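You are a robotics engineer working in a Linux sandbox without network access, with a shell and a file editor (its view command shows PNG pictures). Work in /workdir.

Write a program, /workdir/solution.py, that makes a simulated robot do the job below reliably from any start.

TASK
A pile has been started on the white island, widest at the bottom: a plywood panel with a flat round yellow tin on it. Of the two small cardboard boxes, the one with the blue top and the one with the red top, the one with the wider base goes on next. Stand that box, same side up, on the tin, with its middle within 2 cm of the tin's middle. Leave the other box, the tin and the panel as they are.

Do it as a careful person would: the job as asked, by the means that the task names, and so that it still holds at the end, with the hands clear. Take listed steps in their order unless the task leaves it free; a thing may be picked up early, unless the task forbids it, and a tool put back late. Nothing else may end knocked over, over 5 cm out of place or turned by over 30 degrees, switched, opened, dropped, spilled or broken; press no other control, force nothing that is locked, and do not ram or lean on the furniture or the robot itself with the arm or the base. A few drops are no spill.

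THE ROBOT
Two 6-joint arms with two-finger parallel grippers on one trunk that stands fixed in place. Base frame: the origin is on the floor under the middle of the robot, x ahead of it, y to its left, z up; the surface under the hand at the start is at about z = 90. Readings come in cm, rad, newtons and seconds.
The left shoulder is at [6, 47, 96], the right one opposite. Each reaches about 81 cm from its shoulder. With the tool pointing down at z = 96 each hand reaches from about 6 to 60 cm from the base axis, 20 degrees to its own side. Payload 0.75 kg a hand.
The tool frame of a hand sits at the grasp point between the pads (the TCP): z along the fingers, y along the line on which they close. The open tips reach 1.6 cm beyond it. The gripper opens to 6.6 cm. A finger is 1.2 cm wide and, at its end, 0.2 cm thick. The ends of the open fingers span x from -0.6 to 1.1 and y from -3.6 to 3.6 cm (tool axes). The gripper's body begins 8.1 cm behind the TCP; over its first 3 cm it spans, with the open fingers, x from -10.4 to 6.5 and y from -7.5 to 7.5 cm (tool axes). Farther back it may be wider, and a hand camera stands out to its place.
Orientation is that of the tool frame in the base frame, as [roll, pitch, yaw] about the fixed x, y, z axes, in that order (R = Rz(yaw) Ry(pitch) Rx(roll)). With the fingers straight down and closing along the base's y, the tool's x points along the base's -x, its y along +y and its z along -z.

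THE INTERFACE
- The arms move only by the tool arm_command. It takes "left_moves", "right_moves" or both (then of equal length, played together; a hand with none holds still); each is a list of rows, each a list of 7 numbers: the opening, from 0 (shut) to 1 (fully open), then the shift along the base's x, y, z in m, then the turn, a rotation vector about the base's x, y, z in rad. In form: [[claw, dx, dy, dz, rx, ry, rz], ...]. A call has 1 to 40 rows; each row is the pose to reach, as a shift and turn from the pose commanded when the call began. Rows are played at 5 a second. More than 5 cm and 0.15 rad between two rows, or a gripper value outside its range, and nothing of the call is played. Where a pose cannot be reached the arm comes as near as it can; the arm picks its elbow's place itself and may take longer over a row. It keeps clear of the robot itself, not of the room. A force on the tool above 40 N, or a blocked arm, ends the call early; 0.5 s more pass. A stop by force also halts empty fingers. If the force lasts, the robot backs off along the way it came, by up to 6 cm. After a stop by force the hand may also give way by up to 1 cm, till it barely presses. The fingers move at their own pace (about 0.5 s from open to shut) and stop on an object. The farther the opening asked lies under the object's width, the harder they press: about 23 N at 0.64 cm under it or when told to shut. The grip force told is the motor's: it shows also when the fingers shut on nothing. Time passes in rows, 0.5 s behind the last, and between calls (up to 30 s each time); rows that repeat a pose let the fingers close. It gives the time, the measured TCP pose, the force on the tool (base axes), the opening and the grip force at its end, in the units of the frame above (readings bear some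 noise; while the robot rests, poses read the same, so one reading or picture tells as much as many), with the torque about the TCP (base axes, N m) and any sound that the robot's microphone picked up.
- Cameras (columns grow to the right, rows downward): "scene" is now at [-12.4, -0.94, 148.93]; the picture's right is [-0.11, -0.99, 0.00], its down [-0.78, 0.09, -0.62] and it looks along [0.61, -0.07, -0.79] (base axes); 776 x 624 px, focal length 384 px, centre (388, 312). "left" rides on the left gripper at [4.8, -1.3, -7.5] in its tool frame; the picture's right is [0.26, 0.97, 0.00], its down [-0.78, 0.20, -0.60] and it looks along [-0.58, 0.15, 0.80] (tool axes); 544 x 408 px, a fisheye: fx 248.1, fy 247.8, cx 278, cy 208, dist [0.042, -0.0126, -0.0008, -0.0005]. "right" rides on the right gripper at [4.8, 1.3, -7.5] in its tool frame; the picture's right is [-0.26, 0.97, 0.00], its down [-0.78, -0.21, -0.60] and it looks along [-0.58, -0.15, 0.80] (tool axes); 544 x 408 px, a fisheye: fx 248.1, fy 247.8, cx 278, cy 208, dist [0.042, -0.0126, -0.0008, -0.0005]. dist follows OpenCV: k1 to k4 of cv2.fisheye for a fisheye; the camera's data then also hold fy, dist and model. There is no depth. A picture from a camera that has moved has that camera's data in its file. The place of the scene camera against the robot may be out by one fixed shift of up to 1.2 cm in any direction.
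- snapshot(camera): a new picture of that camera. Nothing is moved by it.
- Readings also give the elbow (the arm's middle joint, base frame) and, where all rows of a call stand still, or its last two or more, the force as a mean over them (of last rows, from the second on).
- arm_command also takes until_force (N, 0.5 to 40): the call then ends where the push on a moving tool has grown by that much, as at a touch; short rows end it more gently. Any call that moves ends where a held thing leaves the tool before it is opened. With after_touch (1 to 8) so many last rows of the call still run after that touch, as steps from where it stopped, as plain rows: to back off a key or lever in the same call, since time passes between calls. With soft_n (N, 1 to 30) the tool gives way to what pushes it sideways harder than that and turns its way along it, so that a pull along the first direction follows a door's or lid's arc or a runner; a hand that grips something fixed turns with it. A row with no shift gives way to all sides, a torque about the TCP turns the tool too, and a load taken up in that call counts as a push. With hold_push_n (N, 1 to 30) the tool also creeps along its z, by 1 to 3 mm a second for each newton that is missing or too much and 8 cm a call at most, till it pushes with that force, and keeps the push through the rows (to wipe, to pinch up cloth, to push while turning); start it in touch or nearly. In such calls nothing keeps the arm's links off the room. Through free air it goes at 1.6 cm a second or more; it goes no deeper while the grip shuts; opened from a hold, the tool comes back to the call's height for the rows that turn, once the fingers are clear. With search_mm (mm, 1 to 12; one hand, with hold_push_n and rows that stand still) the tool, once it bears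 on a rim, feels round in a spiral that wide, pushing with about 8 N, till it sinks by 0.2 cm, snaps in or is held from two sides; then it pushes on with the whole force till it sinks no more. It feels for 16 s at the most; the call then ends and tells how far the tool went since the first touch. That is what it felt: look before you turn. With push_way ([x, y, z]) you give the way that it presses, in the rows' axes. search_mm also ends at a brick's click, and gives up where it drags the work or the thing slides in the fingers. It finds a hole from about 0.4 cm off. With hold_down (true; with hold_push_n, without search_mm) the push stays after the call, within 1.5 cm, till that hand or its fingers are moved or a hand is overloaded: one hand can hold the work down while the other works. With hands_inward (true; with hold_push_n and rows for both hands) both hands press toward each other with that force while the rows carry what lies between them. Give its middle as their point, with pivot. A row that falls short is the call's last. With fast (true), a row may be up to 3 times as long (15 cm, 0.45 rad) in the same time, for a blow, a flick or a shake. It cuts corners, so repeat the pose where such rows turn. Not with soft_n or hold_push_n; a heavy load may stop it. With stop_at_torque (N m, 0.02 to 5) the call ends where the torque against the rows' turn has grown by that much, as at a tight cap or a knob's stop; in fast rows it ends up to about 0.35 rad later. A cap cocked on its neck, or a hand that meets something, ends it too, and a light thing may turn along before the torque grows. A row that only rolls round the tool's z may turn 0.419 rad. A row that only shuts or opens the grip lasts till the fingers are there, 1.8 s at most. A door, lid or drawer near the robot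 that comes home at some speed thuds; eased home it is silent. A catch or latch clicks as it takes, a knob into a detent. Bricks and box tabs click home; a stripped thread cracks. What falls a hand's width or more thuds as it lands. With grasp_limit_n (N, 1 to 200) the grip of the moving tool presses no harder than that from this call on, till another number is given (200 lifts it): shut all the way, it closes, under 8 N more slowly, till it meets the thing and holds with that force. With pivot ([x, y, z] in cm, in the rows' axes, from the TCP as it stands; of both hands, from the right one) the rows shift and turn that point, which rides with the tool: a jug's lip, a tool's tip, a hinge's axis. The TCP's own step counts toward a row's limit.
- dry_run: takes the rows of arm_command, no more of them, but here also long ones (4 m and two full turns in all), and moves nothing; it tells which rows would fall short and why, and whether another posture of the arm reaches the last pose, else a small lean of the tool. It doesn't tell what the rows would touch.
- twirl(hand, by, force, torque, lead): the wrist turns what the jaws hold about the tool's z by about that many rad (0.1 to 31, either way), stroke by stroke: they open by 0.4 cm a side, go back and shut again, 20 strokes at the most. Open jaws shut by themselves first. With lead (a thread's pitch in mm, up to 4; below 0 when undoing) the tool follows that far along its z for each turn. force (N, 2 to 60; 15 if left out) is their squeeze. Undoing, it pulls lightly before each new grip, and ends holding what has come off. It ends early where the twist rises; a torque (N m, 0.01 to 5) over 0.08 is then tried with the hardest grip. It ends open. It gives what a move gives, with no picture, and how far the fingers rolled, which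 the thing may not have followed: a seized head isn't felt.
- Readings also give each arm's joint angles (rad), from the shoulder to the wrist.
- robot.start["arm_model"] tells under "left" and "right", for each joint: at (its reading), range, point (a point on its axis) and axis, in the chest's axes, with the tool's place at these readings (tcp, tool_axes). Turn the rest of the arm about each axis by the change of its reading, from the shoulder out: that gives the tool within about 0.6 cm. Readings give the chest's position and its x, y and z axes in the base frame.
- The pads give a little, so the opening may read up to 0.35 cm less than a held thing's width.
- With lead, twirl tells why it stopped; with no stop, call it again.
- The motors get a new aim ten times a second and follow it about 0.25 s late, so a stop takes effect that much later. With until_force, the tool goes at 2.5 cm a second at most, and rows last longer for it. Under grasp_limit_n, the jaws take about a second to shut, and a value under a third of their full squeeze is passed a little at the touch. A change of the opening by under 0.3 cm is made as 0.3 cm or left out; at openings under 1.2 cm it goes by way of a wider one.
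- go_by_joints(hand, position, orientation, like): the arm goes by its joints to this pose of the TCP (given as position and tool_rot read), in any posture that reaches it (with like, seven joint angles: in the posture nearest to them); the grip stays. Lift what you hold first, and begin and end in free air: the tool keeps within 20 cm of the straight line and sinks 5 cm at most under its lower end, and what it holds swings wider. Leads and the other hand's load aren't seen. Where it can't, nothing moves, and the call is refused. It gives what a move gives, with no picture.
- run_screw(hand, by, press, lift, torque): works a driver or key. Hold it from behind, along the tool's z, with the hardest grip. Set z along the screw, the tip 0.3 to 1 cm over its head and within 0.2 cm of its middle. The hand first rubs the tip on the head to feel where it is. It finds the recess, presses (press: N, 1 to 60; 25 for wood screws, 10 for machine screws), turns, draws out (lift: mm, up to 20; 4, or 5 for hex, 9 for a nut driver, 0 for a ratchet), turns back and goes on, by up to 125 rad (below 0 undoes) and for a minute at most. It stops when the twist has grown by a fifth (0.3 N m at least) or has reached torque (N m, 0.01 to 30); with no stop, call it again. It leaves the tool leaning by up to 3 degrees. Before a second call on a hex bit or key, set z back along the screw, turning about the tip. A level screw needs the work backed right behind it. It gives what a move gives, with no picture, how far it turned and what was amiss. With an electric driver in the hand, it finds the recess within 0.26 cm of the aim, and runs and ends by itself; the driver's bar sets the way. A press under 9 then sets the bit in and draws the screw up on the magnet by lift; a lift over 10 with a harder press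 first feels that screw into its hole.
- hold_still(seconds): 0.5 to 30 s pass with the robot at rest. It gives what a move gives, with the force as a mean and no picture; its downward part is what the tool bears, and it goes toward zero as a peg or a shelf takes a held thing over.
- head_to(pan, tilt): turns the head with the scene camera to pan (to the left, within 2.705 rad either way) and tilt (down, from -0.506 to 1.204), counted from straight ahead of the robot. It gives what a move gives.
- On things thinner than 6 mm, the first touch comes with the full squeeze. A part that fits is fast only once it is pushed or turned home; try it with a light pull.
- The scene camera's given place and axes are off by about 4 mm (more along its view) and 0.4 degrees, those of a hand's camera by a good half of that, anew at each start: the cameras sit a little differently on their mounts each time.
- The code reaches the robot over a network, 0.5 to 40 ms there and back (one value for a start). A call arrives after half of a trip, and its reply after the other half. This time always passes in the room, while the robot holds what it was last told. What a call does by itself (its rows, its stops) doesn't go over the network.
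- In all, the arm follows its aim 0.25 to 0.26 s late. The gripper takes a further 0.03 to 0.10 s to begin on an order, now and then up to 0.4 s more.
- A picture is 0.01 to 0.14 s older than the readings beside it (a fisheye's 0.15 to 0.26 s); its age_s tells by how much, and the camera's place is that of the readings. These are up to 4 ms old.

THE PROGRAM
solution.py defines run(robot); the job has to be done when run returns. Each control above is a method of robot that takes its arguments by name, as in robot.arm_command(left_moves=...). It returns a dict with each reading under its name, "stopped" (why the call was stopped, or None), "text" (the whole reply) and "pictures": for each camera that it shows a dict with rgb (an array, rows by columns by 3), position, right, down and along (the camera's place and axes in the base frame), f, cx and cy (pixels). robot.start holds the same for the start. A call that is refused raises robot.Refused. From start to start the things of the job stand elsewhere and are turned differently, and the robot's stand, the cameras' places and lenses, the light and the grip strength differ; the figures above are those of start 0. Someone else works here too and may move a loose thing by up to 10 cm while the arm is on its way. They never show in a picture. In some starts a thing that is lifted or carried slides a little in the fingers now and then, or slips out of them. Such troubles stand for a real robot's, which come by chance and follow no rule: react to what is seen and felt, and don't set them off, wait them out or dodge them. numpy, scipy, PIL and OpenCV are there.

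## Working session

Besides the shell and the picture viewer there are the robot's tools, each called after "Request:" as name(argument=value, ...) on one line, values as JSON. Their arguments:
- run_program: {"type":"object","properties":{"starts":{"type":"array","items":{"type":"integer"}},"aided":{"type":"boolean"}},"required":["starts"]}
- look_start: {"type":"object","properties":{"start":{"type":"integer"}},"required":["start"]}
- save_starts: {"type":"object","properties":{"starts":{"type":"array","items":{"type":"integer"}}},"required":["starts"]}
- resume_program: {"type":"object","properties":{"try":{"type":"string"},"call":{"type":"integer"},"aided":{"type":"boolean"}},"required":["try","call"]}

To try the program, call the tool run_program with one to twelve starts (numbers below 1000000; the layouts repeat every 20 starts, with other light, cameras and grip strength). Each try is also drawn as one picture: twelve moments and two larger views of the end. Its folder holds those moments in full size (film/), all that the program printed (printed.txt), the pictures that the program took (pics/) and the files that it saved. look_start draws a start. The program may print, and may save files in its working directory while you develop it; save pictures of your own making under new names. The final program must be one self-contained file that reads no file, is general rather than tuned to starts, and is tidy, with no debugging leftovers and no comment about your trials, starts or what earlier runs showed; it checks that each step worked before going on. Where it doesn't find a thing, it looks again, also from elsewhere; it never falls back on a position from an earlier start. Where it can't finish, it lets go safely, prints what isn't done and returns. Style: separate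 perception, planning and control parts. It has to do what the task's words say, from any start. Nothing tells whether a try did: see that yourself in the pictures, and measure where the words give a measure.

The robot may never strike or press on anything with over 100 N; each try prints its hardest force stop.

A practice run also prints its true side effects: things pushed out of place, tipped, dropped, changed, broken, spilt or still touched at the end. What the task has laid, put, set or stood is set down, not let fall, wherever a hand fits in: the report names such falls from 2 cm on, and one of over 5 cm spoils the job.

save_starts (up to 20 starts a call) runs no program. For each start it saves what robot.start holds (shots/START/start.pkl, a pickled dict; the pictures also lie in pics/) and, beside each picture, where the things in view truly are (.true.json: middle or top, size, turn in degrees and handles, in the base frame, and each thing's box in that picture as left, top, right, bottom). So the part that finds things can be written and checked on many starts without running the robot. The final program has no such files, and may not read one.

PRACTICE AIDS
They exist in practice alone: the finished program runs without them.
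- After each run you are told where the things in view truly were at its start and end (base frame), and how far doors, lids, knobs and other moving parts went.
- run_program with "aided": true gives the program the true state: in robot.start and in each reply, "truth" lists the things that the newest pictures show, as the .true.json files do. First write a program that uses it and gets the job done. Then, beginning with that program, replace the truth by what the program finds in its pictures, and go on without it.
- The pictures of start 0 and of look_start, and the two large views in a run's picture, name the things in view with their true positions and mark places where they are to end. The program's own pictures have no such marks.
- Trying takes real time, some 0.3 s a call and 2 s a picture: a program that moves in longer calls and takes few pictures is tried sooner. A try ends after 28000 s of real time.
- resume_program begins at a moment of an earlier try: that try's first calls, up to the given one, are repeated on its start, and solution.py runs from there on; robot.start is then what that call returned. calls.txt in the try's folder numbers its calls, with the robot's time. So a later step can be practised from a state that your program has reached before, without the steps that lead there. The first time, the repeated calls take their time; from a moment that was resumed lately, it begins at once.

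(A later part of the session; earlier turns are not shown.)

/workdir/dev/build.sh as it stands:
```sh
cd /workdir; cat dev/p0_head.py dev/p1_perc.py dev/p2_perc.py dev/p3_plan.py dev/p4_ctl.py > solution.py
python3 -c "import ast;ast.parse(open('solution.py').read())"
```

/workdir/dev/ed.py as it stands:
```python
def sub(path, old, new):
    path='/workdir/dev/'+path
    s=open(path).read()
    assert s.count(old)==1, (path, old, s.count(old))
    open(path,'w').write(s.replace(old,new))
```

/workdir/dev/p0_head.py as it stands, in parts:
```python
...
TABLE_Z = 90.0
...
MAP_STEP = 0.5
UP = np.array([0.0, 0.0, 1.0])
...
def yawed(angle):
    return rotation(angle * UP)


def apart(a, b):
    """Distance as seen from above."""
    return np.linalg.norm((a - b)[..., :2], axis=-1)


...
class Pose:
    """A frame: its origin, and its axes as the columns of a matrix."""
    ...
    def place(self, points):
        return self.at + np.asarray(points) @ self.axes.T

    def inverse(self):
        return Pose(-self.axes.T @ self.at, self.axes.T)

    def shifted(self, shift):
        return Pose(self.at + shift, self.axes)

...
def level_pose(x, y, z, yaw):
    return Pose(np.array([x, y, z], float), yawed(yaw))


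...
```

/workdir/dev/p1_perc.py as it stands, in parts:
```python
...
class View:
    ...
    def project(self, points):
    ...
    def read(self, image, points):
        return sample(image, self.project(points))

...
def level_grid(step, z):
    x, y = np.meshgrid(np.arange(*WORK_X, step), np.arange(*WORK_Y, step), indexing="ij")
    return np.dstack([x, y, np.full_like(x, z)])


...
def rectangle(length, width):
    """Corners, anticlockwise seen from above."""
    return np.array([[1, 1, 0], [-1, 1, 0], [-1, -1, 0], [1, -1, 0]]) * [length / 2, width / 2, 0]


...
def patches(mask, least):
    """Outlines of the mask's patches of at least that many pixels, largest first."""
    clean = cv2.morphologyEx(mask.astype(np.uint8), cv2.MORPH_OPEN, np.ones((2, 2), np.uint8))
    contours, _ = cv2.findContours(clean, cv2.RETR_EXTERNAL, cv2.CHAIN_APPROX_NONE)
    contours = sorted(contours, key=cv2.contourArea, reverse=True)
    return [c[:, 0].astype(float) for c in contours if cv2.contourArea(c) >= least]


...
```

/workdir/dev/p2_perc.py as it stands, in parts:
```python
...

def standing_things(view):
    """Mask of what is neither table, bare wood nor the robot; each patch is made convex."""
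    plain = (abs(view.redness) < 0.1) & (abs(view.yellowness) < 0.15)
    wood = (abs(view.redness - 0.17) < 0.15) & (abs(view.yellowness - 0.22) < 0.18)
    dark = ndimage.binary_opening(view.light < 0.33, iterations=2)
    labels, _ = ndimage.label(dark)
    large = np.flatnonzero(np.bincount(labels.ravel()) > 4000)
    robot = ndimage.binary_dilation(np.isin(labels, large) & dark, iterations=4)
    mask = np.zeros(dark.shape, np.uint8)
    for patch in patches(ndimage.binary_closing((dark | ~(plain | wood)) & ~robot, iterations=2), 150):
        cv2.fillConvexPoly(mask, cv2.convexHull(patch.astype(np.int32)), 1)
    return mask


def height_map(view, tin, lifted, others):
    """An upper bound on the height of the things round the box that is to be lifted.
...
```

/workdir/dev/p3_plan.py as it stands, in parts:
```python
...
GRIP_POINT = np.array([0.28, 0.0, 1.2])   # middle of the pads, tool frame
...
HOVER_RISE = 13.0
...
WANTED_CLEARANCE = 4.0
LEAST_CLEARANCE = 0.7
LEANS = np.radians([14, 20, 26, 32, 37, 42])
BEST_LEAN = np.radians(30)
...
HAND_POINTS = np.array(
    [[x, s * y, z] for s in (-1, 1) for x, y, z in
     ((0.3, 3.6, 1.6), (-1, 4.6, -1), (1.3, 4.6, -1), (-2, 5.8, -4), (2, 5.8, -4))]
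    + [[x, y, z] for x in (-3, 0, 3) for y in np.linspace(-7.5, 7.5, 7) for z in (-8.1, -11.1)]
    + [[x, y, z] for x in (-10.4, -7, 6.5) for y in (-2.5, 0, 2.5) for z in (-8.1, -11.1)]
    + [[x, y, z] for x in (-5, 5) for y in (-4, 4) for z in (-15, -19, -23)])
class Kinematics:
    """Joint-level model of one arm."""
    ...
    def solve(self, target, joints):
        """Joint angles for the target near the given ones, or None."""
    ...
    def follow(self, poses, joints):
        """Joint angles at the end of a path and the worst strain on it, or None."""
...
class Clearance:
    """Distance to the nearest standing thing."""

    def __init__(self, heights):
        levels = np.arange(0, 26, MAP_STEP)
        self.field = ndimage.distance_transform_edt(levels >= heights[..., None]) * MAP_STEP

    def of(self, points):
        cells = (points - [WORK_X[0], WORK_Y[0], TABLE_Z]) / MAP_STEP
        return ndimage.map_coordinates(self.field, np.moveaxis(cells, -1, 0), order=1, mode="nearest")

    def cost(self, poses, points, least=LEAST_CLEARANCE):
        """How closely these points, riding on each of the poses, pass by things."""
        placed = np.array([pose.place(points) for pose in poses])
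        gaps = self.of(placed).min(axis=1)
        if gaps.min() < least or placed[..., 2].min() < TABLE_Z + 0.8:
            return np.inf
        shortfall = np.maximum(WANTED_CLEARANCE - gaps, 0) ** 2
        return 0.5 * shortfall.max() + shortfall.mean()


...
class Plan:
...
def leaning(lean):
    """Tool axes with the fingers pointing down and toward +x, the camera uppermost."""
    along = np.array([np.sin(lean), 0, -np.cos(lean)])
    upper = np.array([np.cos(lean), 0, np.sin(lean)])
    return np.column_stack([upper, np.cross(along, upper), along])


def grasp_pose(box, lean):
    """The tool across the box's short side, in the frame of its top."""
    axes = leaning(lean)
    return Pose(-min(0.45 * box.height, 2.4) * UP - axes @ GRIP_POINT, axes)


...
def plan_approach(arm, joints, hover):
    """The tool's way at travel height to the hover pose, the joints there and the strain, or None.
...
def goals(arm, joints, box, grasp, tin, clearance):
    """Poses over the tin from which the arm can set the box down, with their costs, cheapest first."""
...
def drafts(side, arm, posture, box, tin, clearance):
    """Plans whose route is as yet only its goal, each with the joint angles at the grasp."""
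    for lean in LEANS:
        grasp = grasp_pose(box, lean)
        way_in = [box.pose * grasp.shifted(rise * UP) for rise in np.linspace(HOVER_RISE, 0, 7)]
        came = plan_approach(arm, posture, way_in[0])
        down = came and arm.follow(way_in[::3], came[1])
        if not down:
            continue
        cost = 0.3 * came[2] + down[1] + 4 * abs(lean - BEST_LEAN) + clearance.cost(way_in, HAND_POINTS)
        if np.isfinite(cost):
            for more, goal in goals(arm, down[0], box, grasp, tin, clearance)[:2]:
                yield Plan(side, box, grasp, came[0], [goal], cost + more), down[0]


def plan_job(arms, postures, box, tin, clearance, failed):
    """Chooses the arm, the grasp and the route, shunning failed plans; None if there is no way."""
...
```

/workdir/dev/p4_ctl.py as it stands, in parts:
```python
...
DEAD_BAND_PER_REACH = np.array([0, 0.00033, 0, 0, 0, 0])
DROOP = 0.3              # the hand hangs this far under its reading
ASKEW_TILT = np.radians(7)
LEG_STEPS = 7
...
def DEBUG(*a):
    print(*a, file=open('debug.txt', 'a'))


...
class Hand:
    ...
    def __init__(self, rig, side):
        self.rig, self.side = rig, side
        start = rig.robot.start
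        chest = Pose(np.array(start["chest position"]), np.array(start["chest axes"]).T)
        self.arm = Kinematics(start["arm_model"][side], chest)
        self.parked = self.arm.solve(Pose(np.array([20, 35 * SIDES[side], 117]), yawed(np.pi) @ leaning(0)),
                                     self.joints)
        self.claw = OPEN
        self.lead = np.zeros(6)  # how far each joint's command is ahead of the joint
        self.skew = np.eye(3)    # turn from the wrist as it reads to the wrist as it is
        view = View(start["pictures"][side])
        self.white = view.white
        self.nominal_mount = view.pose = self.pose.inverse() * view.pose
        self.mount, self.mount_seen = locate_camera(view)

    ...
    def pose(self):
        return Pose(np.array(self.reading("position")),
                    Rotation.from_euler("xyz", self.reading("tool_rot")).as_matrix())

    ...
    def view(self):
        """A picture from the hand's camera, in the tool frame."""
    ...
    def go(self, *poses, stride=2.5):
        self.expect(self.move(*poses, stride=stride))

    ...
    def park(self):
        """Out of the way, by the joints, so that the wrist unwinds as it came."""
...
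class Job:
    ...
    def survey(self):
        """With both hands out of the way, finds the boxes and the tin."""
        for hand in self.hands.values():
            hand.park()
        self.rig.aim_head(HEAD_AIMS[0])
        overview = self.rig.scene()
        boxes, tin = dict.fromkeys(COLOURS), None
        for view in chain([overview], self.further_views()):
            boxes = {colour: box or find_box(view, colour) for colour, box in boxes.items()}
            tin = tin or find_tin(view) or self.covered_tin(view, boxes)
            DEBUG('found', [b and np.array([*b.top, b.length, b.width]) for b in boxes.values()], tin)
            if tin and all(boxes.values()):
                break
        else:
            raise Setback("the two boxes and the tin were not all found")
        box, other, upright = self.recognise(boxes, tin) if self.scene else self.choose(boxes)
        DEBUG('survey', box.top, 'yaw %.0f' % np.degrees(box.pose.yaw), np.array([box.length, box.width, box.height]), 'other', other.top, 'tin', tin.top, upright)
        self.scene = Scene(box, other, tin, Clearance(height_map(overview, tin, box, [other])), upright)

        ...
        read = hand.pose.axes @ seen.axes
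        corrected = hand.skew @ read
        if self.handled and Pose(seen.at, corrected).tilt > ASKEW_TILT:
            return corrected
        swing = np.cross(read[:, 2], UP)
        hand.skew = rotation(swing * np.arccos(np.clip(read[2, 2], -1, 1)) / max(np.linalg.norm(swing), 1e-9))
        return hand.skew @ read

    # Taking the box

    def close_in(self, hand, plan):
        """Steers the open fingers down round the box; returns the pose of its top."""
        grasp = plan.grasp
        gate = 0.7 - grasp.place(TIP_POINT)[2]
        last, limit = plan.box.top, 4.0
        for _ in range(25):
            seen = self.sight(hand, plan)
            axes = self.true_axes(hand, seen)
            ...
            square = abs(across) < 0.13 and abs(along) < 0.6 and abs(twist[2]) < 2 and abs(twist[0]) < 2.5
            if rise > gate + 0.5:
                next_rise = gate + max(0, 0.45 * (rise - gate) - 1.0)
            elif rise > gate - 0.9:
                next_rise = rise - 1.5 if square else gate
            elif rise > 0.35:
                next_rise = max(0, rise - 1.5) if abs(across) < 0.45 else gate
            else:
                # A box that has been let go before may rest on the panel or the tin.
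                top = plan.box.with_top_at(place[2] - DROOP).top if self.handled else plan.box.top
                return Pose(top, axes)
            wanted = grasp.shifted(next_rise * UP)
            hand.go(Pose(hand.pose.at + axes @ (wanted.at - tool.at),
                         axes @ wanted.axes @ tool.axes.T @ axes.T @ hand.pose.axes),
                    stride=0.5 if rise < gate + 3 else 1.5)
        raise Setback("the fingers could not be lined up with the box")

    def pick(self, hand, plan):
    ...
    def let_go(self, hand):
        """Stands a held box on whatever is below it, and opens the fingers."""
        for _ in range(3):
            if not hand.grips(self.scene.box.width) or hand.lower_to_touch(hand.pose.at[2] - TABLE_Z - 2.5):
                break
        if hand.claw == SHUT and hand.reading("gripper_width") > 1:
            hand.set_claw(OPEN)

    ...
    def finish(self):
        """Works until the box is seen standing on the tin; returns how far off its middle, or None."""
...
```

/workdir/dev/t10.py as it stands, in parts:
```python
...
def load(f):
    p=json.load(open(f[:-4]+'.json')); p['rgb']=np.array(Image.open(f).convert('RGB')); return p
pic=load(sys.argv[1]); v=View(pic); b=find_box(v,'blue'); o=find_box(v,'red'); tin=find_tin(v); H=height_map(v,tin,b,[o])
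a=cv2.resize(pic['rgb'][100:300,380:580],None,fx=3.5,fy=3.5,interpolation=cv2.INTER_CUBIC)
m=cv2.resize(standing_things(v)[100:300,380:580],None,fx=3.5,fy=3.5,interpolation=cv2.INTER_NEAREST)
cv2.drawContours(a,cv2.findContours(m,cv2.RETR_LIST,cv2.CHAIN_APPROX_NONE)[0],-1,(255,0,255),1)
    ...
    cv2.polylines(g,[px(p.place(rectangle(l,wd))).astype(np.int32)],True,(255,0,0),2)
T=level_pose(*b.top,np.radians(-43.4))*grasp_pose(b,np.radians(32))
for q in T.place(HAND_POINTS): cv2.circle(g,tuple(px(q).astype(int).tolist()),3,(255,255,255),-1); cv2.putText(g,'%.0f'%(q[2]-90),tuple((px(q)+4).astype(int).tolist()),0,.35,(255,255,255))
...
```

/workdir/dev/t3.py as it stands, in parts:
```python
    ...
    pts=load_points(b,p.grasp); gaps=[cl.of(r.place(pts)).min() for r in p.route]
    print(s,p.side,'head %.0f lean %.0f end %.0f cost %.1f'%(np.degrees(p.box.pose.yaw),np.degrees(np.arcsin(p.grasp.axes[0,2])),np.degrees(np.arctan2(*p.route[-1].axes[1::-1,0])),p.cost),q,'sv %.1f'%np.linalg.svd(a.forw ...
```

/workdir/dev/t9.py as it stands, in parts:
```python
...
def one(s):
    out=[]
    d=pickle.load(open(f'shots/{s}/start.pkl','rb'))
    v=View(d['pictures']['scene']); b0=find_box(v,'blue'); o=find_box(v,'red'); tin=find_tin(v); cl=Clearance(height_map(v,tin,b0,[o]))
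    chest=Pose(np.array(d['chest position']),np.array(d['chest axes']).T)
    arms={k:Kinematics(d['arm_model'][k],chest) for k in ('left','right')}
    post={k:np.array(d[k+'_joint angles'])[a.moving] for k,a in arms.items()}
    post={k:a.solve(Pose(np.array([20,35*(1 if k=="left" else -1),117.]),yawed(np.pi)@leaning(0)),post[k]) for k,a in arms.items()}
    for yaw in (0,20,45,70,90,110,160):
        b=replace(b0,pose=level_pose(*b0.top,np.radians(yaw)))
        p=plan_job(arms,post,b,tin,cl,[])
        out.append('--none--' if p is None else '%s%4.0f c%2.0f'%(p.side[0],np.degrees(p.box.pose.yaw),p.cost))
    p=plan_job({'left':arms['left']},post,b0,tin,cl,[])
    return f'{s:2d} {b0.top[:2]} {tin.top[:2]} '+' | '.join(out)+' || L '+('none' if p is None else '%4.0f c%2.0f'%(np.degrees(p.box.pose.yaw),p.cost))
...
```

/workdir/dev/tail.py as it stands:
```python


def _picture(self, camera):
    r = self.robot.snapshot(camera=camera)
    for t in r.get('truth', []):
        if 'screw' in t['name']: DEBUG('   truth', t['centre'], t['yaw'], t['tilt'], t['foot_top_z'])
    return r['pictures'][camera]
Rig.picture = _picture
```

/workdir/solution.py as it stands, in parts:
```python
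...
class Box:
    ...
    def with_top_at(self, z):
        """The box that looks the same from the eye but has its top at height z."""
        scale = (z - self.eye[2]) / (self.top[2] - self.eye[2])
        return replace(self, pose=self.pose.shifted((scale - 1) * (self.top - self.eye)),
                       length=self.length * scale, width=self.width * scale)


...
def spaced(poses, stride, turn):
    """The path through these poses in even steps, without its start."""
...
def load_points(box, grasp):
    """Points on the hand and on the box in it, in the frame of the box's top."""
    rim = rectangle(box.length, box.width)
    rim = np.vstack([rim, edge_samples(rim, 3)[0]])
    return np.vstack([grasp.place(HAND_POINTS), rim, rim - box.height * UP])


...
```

View /workdir/dev/g.png

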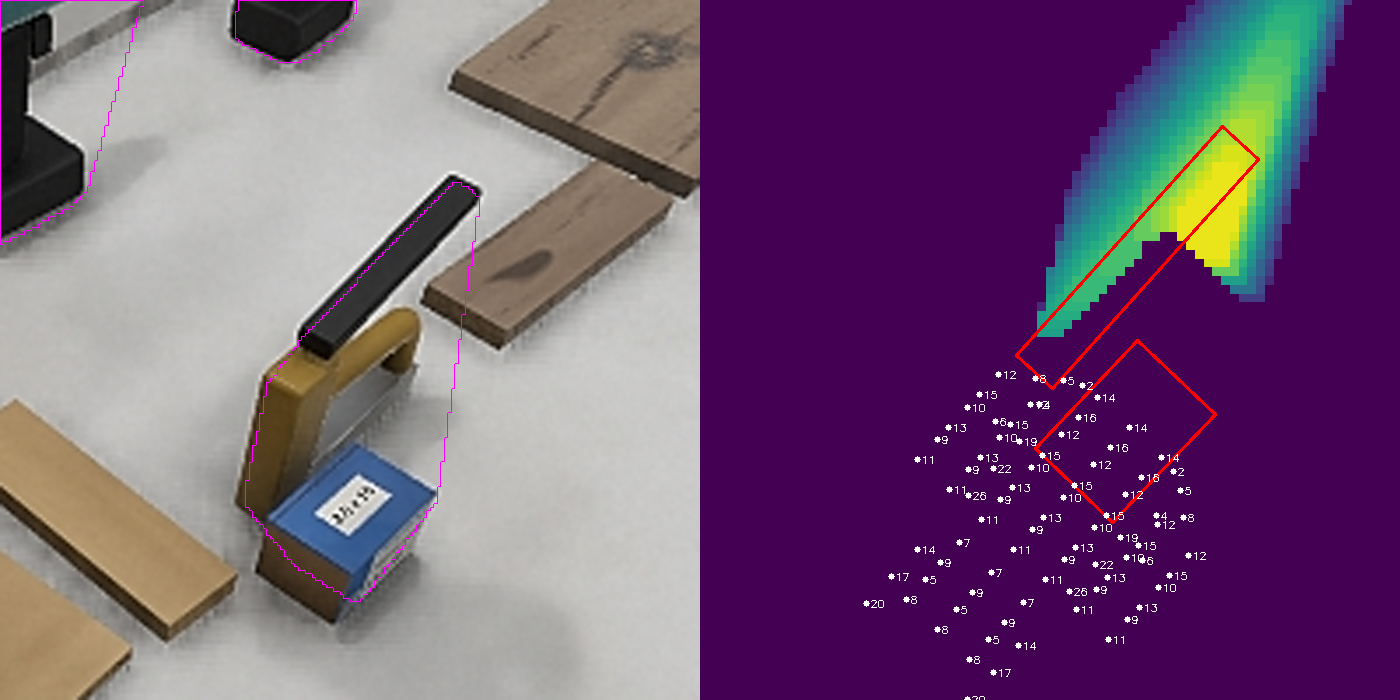

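```bash
cd /workdir/dev; cp p2_perc.py p2_old.py; python3 - <<'E'
from ed import sub
s=open('p2_perc.py').read()
i=s.index('def standing_things(')
s=s[:i]+'''def silhouettes(view, boxes, margin):
    mask = np.zeros(view.light.shape, np.uint8)
    for box in boxes:
        top = box.pose.place(rectangle(box.length + 2 * margin, box.width + 2 * margin))
        pixels = view.project(np.vstack([top + 0.5 * UP, top - (box.height + 0.5) * UP]))
        cv2.fillConvexPoly(mask, cv2.convexHull(pixels.astype(np.int32)), 1)
    return mask > 0


def standing_things(view, known):
    """Mask of what is neither table, bare wood, the robot nor known; each patch is made convex."""
    plain = (abs(view.redness) < 0.1) & (abs(view.yellowness) < 0.15)
    wood = (abs(view.redness - 0.17) < 0.15) & (abs(view.yellowness - 0.22) < 0.18)
    dark = ndimage.binary_opening(view.light < 0.33, iterations=2)
    labels, _ = ndimage.label(dark)
    large = np.flatnonzero(np.bincount(labels.ravel()) > 4000)
    robot = ndimage.binary_dilation(np.isin(labels, large) & dark, iterations=4)
    mask = np.zeros(dark.shape, np.uint8)
    for patch in patches(ndimage.binary_closing((dark | ~(plain | wood)) & ~robot & ~known, iterations=2), 150):
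        cv2.fillConvexPoly(mask, cv2.convexHull(patch.astype(np.int32)), 1)
    return ndimage.binary_dilation(mask) & ~known


def height_maps(view, tin, lifted, other):
    """A hopeful and a wary map of how high things stand round the box that is to be lifted.

    A spot counts as high as the unbroken run of covered pixels above it. In the
    wary map the run may begin hidden behind a box.
    """
    grid = level_grid(MAP_STEP, TABLE_Z)
    boxes = silhouettes(view, (lifted, other), 0.7)
    things = standing_things(view, boxes)
    under_other = (abs(other.pose.inverse().place(grid)[..., :2])
                   < [other.length / 2 + 0.3, other.width / 2 + 0.3]).all(axis=-1)
    for hidden_foot in (0.0, 3.5):
        heights = np.zeros(grid.shape[:2])
        unbroken = np.ones(heights.shape, bool)
        for height in np.arange(1.0, 16.0, 0.5):
            covered, hidden = (view.read(mask, grid + height * UP) > 0.5 for mask in (things, boxes))
            unbroken &= covered | (hidden & (height < hidden_foot))
            heights[unbroken & covered] = height + 1
        heights = ndimage.grey_opening(heights, size=(3, 3))
        heights[apart(grid, tin.top) < tin.radius + 4] = 0
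        heights[under_other] = other.top[2] - TABLE_Z + 1
        yield heights


'''
open('p2_perc.py','w').write(s)
sub('p3_plan.py','''    """Distance to the nearest standing thing."""

    def __init__(self, heights):
        levels = np.arange(0, 26, MAP_STEP)
        self.field = ndimage.distance_transform_edt(levels >= heights[..., None]) * MAP_STEP
''','''    """Distance to the nearest standing thing, as a mean over height maps."""

    def __init__(self, maps):
        levels = np.arange(0, 26, MAP_STEP)
        self.field = MAP_STEP * np.mean([ndimage.distance_transform_edt(levels >= heights[..., None])
                                         for heights in maps], axis=0)
''')
sub('p4_ctl.py','height_map(overview, tin, box, [other])','height_maps(overview, tin, box, other)')
E
cd ..; sh dev/build.sh; sed -i 's/height_map(v,tin,b,\[o\])/height_maps(v,tin,b,o)/' dev/t3.py; sed -i 's/height_map(v,tin,b0,\[o\])/height_maps(v,tin,b0,o)/' dev/t9.py
sed -i 's/H=height_map(v,tin,b,\[o\])/H=np.mean(list(height_maps(v,tin,b,o)),0)/; s/standing_things(v)/standing_things(v,silhouettes(v,(b,o),.7)).astype(np.uint8)/' dev/t10.py
cat >> dev/t10.py <<'E'
import pickle
d=pickle.load(open('shots/14/start.pkl','rb'))
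chest=Pose(np.array(d['chest position']),np.array(d['chest axes']).T)
arms={k:Kinematics(d['arm_model'][k],chest) for k in ('left','right')}
post={k:a.solve(Pose(np.array([20,35*(1 if k=="left" else -1),117.]),yawed(np.pi)@leaning(0)),np.array(d[k+'_joint angles'])[a.moving]) for k,a in arms.items()}
cl=Clearance(height_maps(v,tin,b,o))
for turn in (0,np.pi):
  bb=replace(b,pose=b.pose*level_pose(0,0,0,turn))
  for p,q in drafts('right',arms['right'],post['right'],bb,tin,cl):
    print('%.0f lean %.0f end %.0f cost %.1f gap %.1f'%(np.degrees(p.box.pose.yaw),np.degrees(np.arcsin(p.grasp.axes[0,2])),np.degrees(p.route[-1].yaw),p.cost,cl.of((p.box.pose*p.grasp).place(HAND_POINTS)).min()))
p=plan_job(arms,post,b,tin,cl,[]); print(p and (p.side,np.degrees(p.box.pose.yaw),np.degrees(np.arcsin(p.grasp.axes[0,2])),p.cost))
E
python3 dev/t10.py runs/012_start114/pics/020_scene.png; python3 dev/t3.py
```

```text
-43 lean 32 end 37 cost 18.5 gap 0.9
-43 lean 32 end 17 cost 21.5 gap 0.9
-43 lean 37 end 37 cost 22.6 gap 1.2
-43 lean 37 end 17 cost 23.9 gap 1.2
-43 lean 42 end 2 cost 22.5 gap 1.4
-43 lean 42 end 17 cost 25.0 gap 1.4
('right', np.float64(-43.3785339227848), np.float64(32.0), np.float64(26.222290692437554))
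0 right head 135 lean 32 end 90 cost 3.2 [1.15 0.44 1.27 0.27 0.92 2.62] sv 7.4 gap 8.2 4.8 z 98.8 14 2.4s
1 right head 135 lean 32 end 90 cost 3.7 [1.06 0.39 1.36 0.33 0.92 2.49] sv 7.6 gap 12.1 6.1 z 98.8 17 2.7s
2 right head 135 lean 42 end 90 cost 5.5 [1.19 0.59 1.1  0.36 0.79 2.6 ] sv 6.3 gap 7.5 5.6 z 98.7 16 2.8s
3 right head 135 lean 37 end 90 cost 5.8 [1.12 0.55 1.13 0.34 0.9  2.55] sv 6.6 gap 6.7 4.9 z 98.9 20 2.8s
4 right head 135 lean 32 end 90 cost 3.5 [1.17 0.46 1.25 0.27 0.94 2.63] sv 7.3 gap 5.7 5.7 z 99.0 15 2.8s
5 right head 135 lean 37 end 90 cost 9.8 [1.03 0.56 1.12 0.4  0.94 2.43] sv 6.6 gap 1.2 1.2 z 98.9 17 2.5s
6 right head 135 lean 32 end 90 cost 3.8 [1.17 0.46 1.24 0.26 0.93 2.64] sv 7.3 gap 10.0 5.0 z 98.8 17 2.6s
7 right head 135 lean 37 end 90 cost 3.9 [1.02 0.51 1.19 0.41 0.91 2.42] sv 6.9 gap 3.9 3.9 z 99.0 13 2.4s
8 left head -45 lean 32 end -15 cost 7.5 [ 1.29 -0.13  2.05 -0.57  0.99 -1.85] sv 8.3 gap 6.1 4.0 z 98.8 15 2.6s
9 right head 135 lean 42 end 90 cost 5.5 [1.19 0.61 1.07 0.36 0.8  2.6 ] sv 6.2 gap 7.2 6.2 z 98.9 15 2.7s
10 right head 135 lean 32 end 105 cost 3.0 [1.03 0.43 1.29 0.46 1.06 2.18] sv 7.5 gap 9.7 6.3 z 98.8 14 2.9s
11 right head 135 lean 37 end 90 cost 5.8 [1.02 0.57 1.09 0.4  0.94 2.44] sv 6.5 gap 8.1 4.7 z 98.8 19 2.9s
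12 right head 135 lean 32 end 90 cost 3.8 [1.14 0.45 1.26 0.28 0.93 2.6 ] sv 7.3 gap 7.3 5.3 z 98.8 17 2.9s
13 right head 136 lean 37 end 91 cost 6.0 [1.03 0.51 1.21 0.42 0.9  2.41] sv 6.9 gap 3.1 3.1 z 98.6 23 2.7s
14 right head -44 lean 26 end 36 cost 10.2 [ 1.37  0.58  1.02 -0.32  1.23 -2.33] sv 6.1 gap 5.7 4.0 z 98.7 27 2.7s
15 right head 135 lean 37 end 90 cost 4.6 [1.03 0.53 1.15 0.4  0.92 2.44] sv 6.7 gap 5.8 5.6 z 98.9 16 2.3s
16 right head 135 lean 32 end 90 cost 5.7 [1.16 0.44 1.27 0.27 0.93 2.62] sv 7.4 gap 3.5 3.5 z 99.0 23 2.5s
17 right head 135 lean 37 end 90 cost 3.5 [1.02 0.52 1.17 0.41 0.92 2.42] sv 6.8 gap 4.5 4.2 z 99.2 11 2.4s
18 right head 135 lean 32 end 90 cost 3.0 [1.16 0.43 1.29 0.27 0.92 2.61] sv 7.4 gap 5.1 4.6 z 98.7 13 2.3s
19 right head 136 lean 42 end 91 cost 5.7 [1.11 0.54 1.18 0.44 0.79 2.46] sv 6.5 gap 8.2 4.0 z 98.9 19 2.1s
```

View /workdir/dev/g.png

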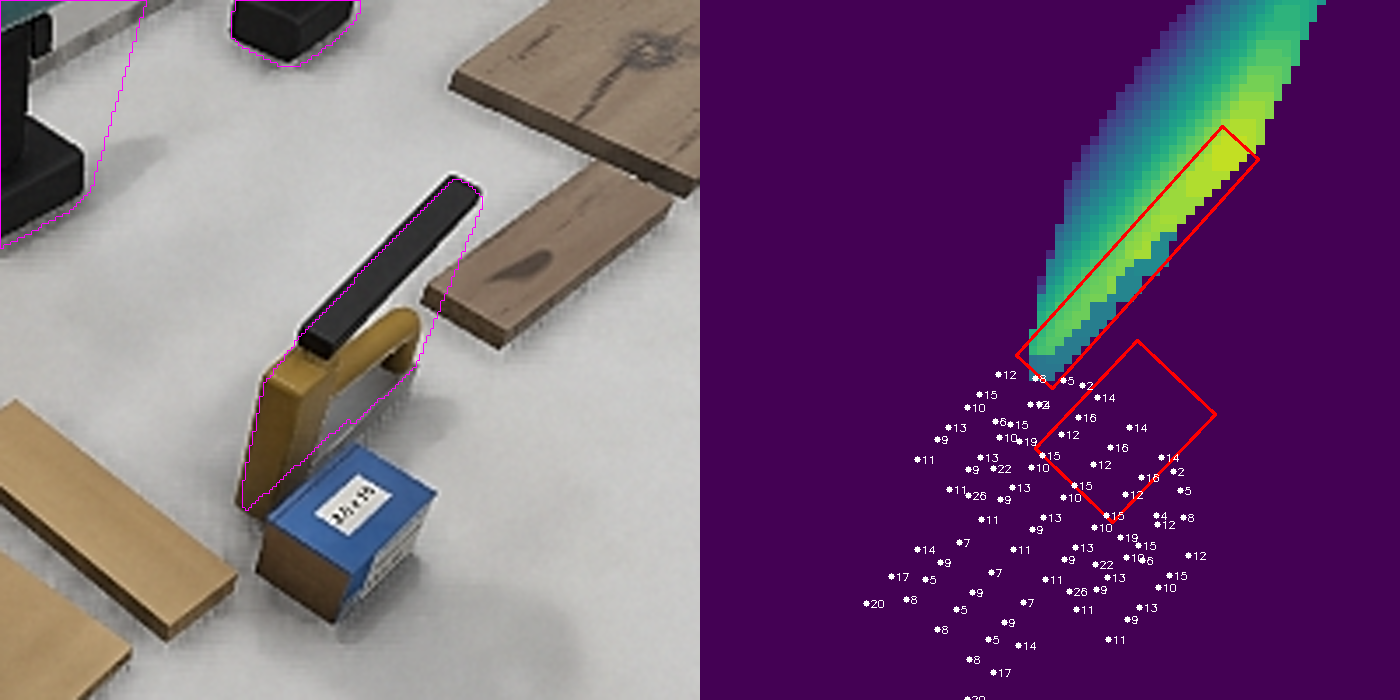

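```bash
cd /workdir/dev; python3 - <<'E'
from ed import sub
sub('p3_plan.py','''        shortfall = np.maximum(WANTED_CLEARANCE - gaps, 0) ** 2
''','''        shortfall = np.maximum(WANTED_CLEARANCE - gaps, 0) ** 2 + 8 * np.maximum(TIGHT_CLEARANCE - gaps, 0) ** 2
''')
sub('p3_plan.py','''LEAST_CLEARANCE = 0.7
''','''TIGHT_CLEARANCE = 1.8
LEAST_CLEARANCE = 0.5
''')
sub('p3_plan.py','''def grasp_pose(box, lean):
    """The tool across the box's short side, in the frame of its top."""
    axes = leaning(lean)
    return Pose(-min(0.45 * box.height, 2.4) * UP - axes @ GRIP_POINT, axes)
''','''def grasp_pose(box, lean, back):
    """The tool across the box's short side, this far back from its middle, in the frame of its top."""
    axes = leaning(lean)
    return Pose(np.array([-back, 0, -min(0.45 * box.height, 2.4)]) - axes @ GRIP_POINT, axes)


def descent(box, grasp):
    """Poses of the tool from well above the box down to the grasp."""
    return [box.pose * grasp.shifted(rise * UP) for rise in np.linspace(HOVER_RISE, 0, 7)]
''')
sub('p3_plan.py','''        grasp = grasp_pose(box, lean)
        way_in = [box.pose * grasp.shifted(rise * UP) for rise in np.linspace(HOVER_RISE, 0, 7)]
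        came = plan_approach(arm, posture, way_in[0])
        down = came and arm.follow(way_in[::3], came[1])
        if not down:
            continue
        cost = 0.3 * came[2] + down[1] + 4 * abs(lean - BEST_LEAN) + clearance.cost(way_in, HAND_POINTS)
        if np.isfinite(cost):
            for more, goal in goals(arm, down[0], box, grasp, tin, clearance)[:2]:
                yield Plan(side, box, grasp, came[0], [goal], cost + more), down[0]
''','''        grasps = [(3 * back, grasp_pose(box, lean, back)) for back in (0, 1)]
        cost, grasp = min(((cost + clearance.cost(descent(box, grasp), HAND_POINTS), grasp)
                           for cost, grasp in grasps), key=lambda option: option[0])
        way_down = descent(box, grasp)
        came = np.isfinite(cost) and plan_approach(arm, posture, way_down[0])
        down = came and arm.follow(way_down[::3], came[1])
        if down:
            cost += 0.3 * came[2] + down[1] + 4 * abs(lean - BEST_LEAN)
            for more, goal in goals(arm, down[0], box, grasp, tin, clearance)[:2]:
                yield Plan(side, box, grasp, came[0], [goal], cost + more), down[0]
''')
E
cd ..; sh dev/build.sh; sed -i 's/grasp_pose(b,np.radians(32))/grasp_pose(b,np.radians(32),0)/; s/gap %.1f.%(/gap %.1f'"'"'%(/; s/p.cost,cl.of((p.box.pose\*p.grasp).place(HAND_POINTS)).min()))/p.cost,cl.of((p.box.pose*p.grasp).place(HAND_POINTS)).min()),p.grasp.place(GRIP_POINT).round(1))/' dev/t10.py; python3 dev/t10.py runs/012_start114/pics/020_scene.png; sed -i "s/,len(p.route),/,len(p.route),'back %.0f'%-p.grasp.place(GRIP_POINT)[0],/" dev/t3.py; python3 dev/t3.py; grep -v truth runs/012_start109/debug.txt | grep -B8 -A3 "left the" | cut -c1-200; grep truth runs/012_start109/debug.txt | uniq
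```

```text
-43 lean 14 end 37 cost 38.6 gap 0.6 [-1.   0.  -2.3]
-43 lean 20 end 37 cost 28.7 gap 0.8 [-1.   0.  -2.3]
-43 lean 20 end 17 cost 36.6 gap 0.8 [-1.   0.  -2.3]
-43 lean 26 end 37 cost 22.1 gap 1.2 [-1.   0.  -2.3]
-43 lean 26 end 17 cost 26.4 gap 1.2 [-1.   0.  -2.3]
-43 lean 32 end 37 cost 18.7 gap 1.7 [-1.   0.  -2.3]
-43 lean 32 end 17 cost 21.2 gap 1.7 [-1.   0.  -2.3]
-43 lean 37 end 2 cost 26.8 gap 1.8 [-1.   0.  -2.3]
-43 lean 42 end 2 cost 24.4 gap 2.0 [-1.   0.  -2.3]
('right', np.float64(-43.3785339227848), np.float64(32.0), np.float64(25.752754107565085))
0 right head 135 lean 32 end 90 cost 3.2 [1.15 0.44 1.27 0.27 0.92 2.62] sv 7.4 gap 8.2 4.8 z 98.8 14 back -0 1.8s
1 right head 135 lean 32 end 90 cost 3.7 [1.06 0.39 1.36 0.33 0.92 2.49] sv 7.6 gap 12.1 6.1 z 98.8 17 back -0 2.2s
2 right head 135 lean 42 end 90 cost 5.5 [1.19 0.59 1.1  0.36 0.79 2.6 ] sv 6.3 gap 7.5 5.6 z 98.7 16 back -0 2.3s
3 right head 135 lean 37 end 90 cost 5.8 [1.12 0.55 1.13 0.34 0.9  2.55] sv 6.6 gap 6.7 4.9 z 98.9 20 back -0 2.3s
4 right head 135 lean 32 end 90 cost 3.5 [1.17 0.46 1.25 0.27 0.94 2.63] sv 7.3 gap 5.7 5.7 z 99.0 15 back -0 1.7s
5 right head 135 lean 37 end 90 cost 11.6 [1.03 0.56 1.12 0.4  0.94 2.43] sv 6.6 gap 1.2 1.2 z 98.9 17 back -0 2.2s
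6 right head 135 lean 32 end 90 cost 3.8 [1.17 0.46 1.24 0.26 0.93 2.64] sv 7.3 gap 10.0 5.0 z 98.8 17 back -0 2.1s
7 right head 135 lean 37 end 90 cost 3.9 [1.02 0.51 1.19 0.41 0.91 2.42] sv 6.9 gap 3.9 3.9 z 99.0 13 back -0 1.9s
8 left head -45 lean 32 end -15 cost 7.5 [ 1.29 -0.13  2.05 -0.57  0.99 -1.85] sv 8.3 gap 6.1 4.0 z 98.8 15 back -0 2.2s
9 right head 135 lean 42 end 90 cost 5.5 [1.19 0.61 1.07 0.36 0.8  2.6 ] sv 6.2 gap 7.2 6.2 z 98.9 15 back -0 2.5s
10 right head 135 lean 32 end 105 cost 3.0 [1.03 0.43 1.29 0.46 1.06 2.18] sv 7.5 gap 9.7 6.3 z 98.8 14 back -0 1.9s
11 right head 135 lean 37 end 90 cost 5.8 [1.02 0.57 1.09 0.4  0.94 2.44] sv 6.5 gap 8.1 4.7 z 98.8 19 back -0 2.3s
12 right head 135 lean 32 end 90 cost 3.8 [1.14 0.45 1.26 0.28 0.93 2.6 ] sv 7.3 gap 7.3 5.3 z 98.8 17 back -0 2.3s
13 right head 136 lean 37 end 91 cost 6.0 [1.03 0.51 1.21 0.42 0.9  2.41] sv 6.9 gap 3.1 3.1 z 98.6 23 back -0 2.2s
14 right head -44 lean 26 end 36 cost 10.2 [ 1.37  0.58  1.02 -0.32  1.23 -2.33] sv 6.1 gap 5.7 4.0 z 98.7 27 back -0 2.4s
15 right head 135 lean 37 end 90 cost 4.6 [1.03 0.53 1.15 0.4  0.92 2.44] sv 6.7 gap 5.8 5.6 z 98.9 16 back -0 1.9s
16 right head 135 lean 32 end 90 cost 5.7 [1.16 0.44 1.27 0.27 0.93 2.62] sv 7.4 gap 3.5 3.5 z 99.0 23 back -0 2.2s
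17 right head 135 lean 37 end 90 cost 3.5 [1.02 0.52 1.17 0.41 0.92 2.42] sv 6.8 gap 4.5 4.2 z 99.2 11 back -0 1.6s
18 right head 135 lean 32 end 90 cost 3.0 [1.16 0.43 1.29 0.27 0.92 2.61] sv 7.4 gap 5.1 4.6 z 98.7 13 back -0 2.4s
19 right head 136 lean 42 end 91 cost 5.7 [1.11 0.54 1.18 0.44 0.79 2.46] sv 6.5 gap 8.2 4.0 z 98.9 19 back -0 2.3s
sight -0.11 0.09 2.17 [-0.12  0.48 -0.02] box by arm [18.97 -8.06 96.5 ] skew [-6.41 -2.81  0.  ]
move right 5 at [19.8  -8.62 95.64] err [0.15 0.14 0.01] dq [ 0.  4. -8. -3.  0.  2.] F [0.1, 1.1, 6.4] w 6.6 0.1 t 21.5 
sight 0.01 -0.03 0.62 [ 0.17 -1.19  0.45] box by arm [19.04 -7.95 96.59] skew [-5.66 -1.78  0.  ]
move right 3 at [19.54 -8.83 94.8 ] err [-0.25 -0.19 -0.27] dq [ 2.  0.  9. -1. -0. -1.] F [2.4, 1.3, 2.4] w 6.6 0.2 t 22.7 
sight 0.01 0.30 -0.19 [-0.05 -0.23  0.07] box by arm [19.02 -7.92 96.54] skew [-5.05 -1.83  0.  ]
move right 5 at [19.55 -8.83 94.78] err [ 0.02 -0.02 -0.03] dq [ 0.  0.  0. -2. -1.  0.] F [2.4, 0.1, 1.3] w 5.92 11.2 t 24.7 
move right 5 at [19.66 -8.73 98.25] err [ 0.13  0.14 -0.33] dq [ 1. 12. -6. -4. -2.  0.] F [1.7, 1.0, -12.3] w 5.92 11.6 t 26.4 
hold [-0.01 -0.    0.  ] [ 0.11 -0.1   0.04]
move right 8 at [ 21.99   1.18 100.11] err [-0.45 -2.09 -0.38] dq [ -28.  -36.   64.   26.   46. -110.] F [-2.8, -3.1, -2.2] w 2.76 0.0 t 29.3 stopped in row 6 (right hand): the held thing left the to
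move right 5 at [ 21.98   1.21 100.16] err [-0.02  0.03  0.03] dq [ 0.  0.  0.  3.  0. -5.] F [-4.8, -4.5, -2.6] w 0.0 0.1 t 30.8 
move right 5 at [ 21.96   1.23 100.17] err [-0.03 -0.02 -0.  ] dq [0. 0. 0. 0. 2. 0.] F [-3.9, -4.5, -1.9] w 0.0 0.0 t 32.4 
SETBACK the box slipped out of the fingers
--
sight 0.04 0.10 2.21 [-0.31 -0.2   0.37] box by arm [20.17 -3.54 96.52] skew [-5.67 -2.51  0.  ]
move right 5 at [20.79 -4.41 95.58] err [ 0.01 -0.09 -0.09] dq [ 0. -1.  2. -5. -2.  6.] F [2.0, 0.4, 6.5] w 6.6 0.0 t 54.5 
sight -0.11 0.14 0.61 [ 0.17 -0.62  0.09] box by arm [20.19 -3.45 96.53] skew [-4.98 -1.83  0.  ]
move right 3 at [20.79 -4.3  94.97] err [-0.06 -0.06 -0.05] dq [-1.  1.  2.  2.  4. -1.] F [1.2, -1.1, 5.3] w 6.6 0.1 t 55.8 
sight -0.01 0.09 0.00 [ 0.11 -0.41  0.07] box by arm [20.21 -3.45 96.52] skew [-4.76 -1.81  0.  ]
move right 5 at [20.83 -4.29 94.91] err [ 0.05  0.   -0.08] dq [ 0.  0.  2.  0. -5. -5.] F [-0.5, -3.7, 6.1] w 5.92 11.9 t 57.8 
move right 4 at [21.65 -4.39 97.02] err [-0.01  0.03 -0.43] dq [ 3. 11. -5. -9.  2.  8.] F [0.5, 1.0, -12.4] w 5.92 11.2 t 59.2 
hold [-0. -0.  0.] [0.07 0.04 0.04]
move right 6 at [23.27  3.43 99.42] err [-0.04  0.17  0.  ] dq [  8.  -3.   4.  -8. -21.   5.] F [-2.6, -2.4, -1.8] w 2.76 0.0 t 62.0 stopped in row 6 (right hand): the held thing left the tool; the c
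move right 5 at [23.25  3.44 99.44] err [-0.01  0.01  0.01] dq [ 0.  0.  0.  1.  0. -2.] F [0.5, 0.3, -0.3] w 0.0 0.0 t 63.5 
move right 5 at [23.26  3.43 99.42] err [ 0.01 -0.01 -0.01] dq [ 0.  0.  0. -1.  0.  2.] F [3.5, 2.0, 0.5] w 0.0 0.1 t 65.1 
SETBACK the box slipped out of the fingers
   truth [18.2, -7.9, 92.5] -45.0 0 [90.0, 95.0]
   truth [18.0, -8.1, 92.5] -45.0 0 [90.0, 95.0]
   truth [18.3, -7.9, 96.0] -46.0 0 [93.4, 98.5]
   truth [18.3, -7.9, 96.0] -46.0 0 [93.5, 98.5]
   truth [19.4, -3.3, 92.5] -52.0 0 [90.0, 95.0]
   truth [19.3, -3.3, 92.5] -52.0 0 [90.0, 95.0]
   truth [20.2, -3.3, 94.6] -54.0 1 [92.0, 97.2]
   truth [20.2, -3.3, 94.6] -54.0 1 [92.1, 97.2]
   truth [21.4, 0.9, 92.5] -58.0 0 [90.0, 95.0]
   truth [21.4, 0.8, 92.5] -58.0 0 [90.0, 95.0]
   truth [22.4, 1.0, 95.3] -60.0 1 [92.8, 97.9]
   truth [22.7, 3.5, 97.3] -64.0 2 [94.7, 99.9]
   truth [24.7, 15.8, 96.9] -89.0 4 [94.0, 99.8]
   truth [24.7, 15.8, 96.9] -89.0 4 [94.1, 99.8]
   truth [24.7, 15.8, 97.0] -89.0 4 [94.1, 99.8]
   truth [24.7, 16.0, 95.8] -90.0 3 [93.1, 98.4]
   truth [24.7, 16.0, 95.6] -90.0 0 [93.1, 98.1]
```

```bash
cd /workdir/dev; python3 - <<'E'
from ed import sub
sub('p4_ctl.py','''DROOP = 0.3              # the hand hangs this far under its reading
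''','')
sub('p4_ctl.py','''        self.skew = np.eye(3)    # turn from the wrist as it reads to the wrist as it is
''','''        self.skew = np.eye(3)    # turn from the wrist as it reads to the wrist as it is
        self.droop = 0.5         # how far the hand hangs under its reading
''')
sub('p4_ctl.py','''                # A box that has been let go before may rest on the panel or the tin.
                top = plan.box.with_top_at(place[2] - DROOP).top if self.handled else plan.box.top
                return Pose(top, axes)
''','''                return Pose(self.true_top(hand, plan.box, place), axes)
''')
sub('p4_ctl.py','''    # Taking the box
''','''    def true_top(self, hand, box, read):
        """The middle of the box's top, given where the arm reads it.

        A box on the table shows the arm's droop; one that was let go may rest on the pile.
        """
        if not self.handled:
            hand.droop = read[2] - box.top[2]
        z = read[2] - hand.droop
        return box.with_top_at(z).top if abs(z - box.top[2]) > 0.6 else box.top

    # Taking the box
''')
E
cat > prelude.py <<'E'


def run(robot):
    """Practice only: first turn the box in place by a random angle, then do the job afresh."""
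    np.set_printoptions(precision=2, suppress=True, linewidth=200)
    rng = np.random.default_rng(int(abs(sum(robot.start['right_joint angles'])) * 1000) + SEED)
    job = Job(robot)
    for _ in range(3):
        try:
            job.survey(); sc = job.scene
            plan = plan_job({s: h.arm for s, h in job.hands.items()}, {s: h.joints for s, h in job.hands.items()}, sc.box, sc.tin, sc.clearance, [])
            hand = job.hands[plan.side]
            try:
                hold = job.pick(hand, plan)
                up = plan.box.pose.shifted(2.5 * UP); pts = load_points(plan.box, plan.grasp)
                for _ in range(300):
                    goal = level_pose(*(up.at + [*rng.uniform(-8, 8, 2), 0]), up.yaw + rng.choice([-1, 1]) * np.radians(rng.uniform(25, 110)))
                    path = spaced([up, goal], 2, .12)
                    if apart(goal.at, sc.tin.top) < 19 or abs(goal.at[1] + 12) > 10 or goal.at[0] < 8 or apart(goal.at, np.array([37.8, sc.tin.top[1] - 12, 0])) < 14: continue
                    r = hand.arm.follow([p * hold.grip for p in [up] + path], hand.joints)
                    if r and r[1] < 5 and sc.clearance.cost(path, pts) < 8: break
                else: path = []
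                hand.go(*[p * hold.grip for p in [up] + path])
            finally:
                job.let_go(hand)
            break
        except Setback as e: print('prelude', e)
    hand.park()
    job.scene, job.handled, job.failed, job.askew = None, False, [], None
    for h in job.hands.values(): h.skew, h.droop = np.eye(3), .5
    DEBUG('SETBACK PRELUDE-END')
    print('result', job.finish())
E
cd ..; sh dev/build.sh; cat dev/tail.py dev/prelude.py >> solution.py; echo 'SEED=0' >> solution.py
```

```text
(no output)
```

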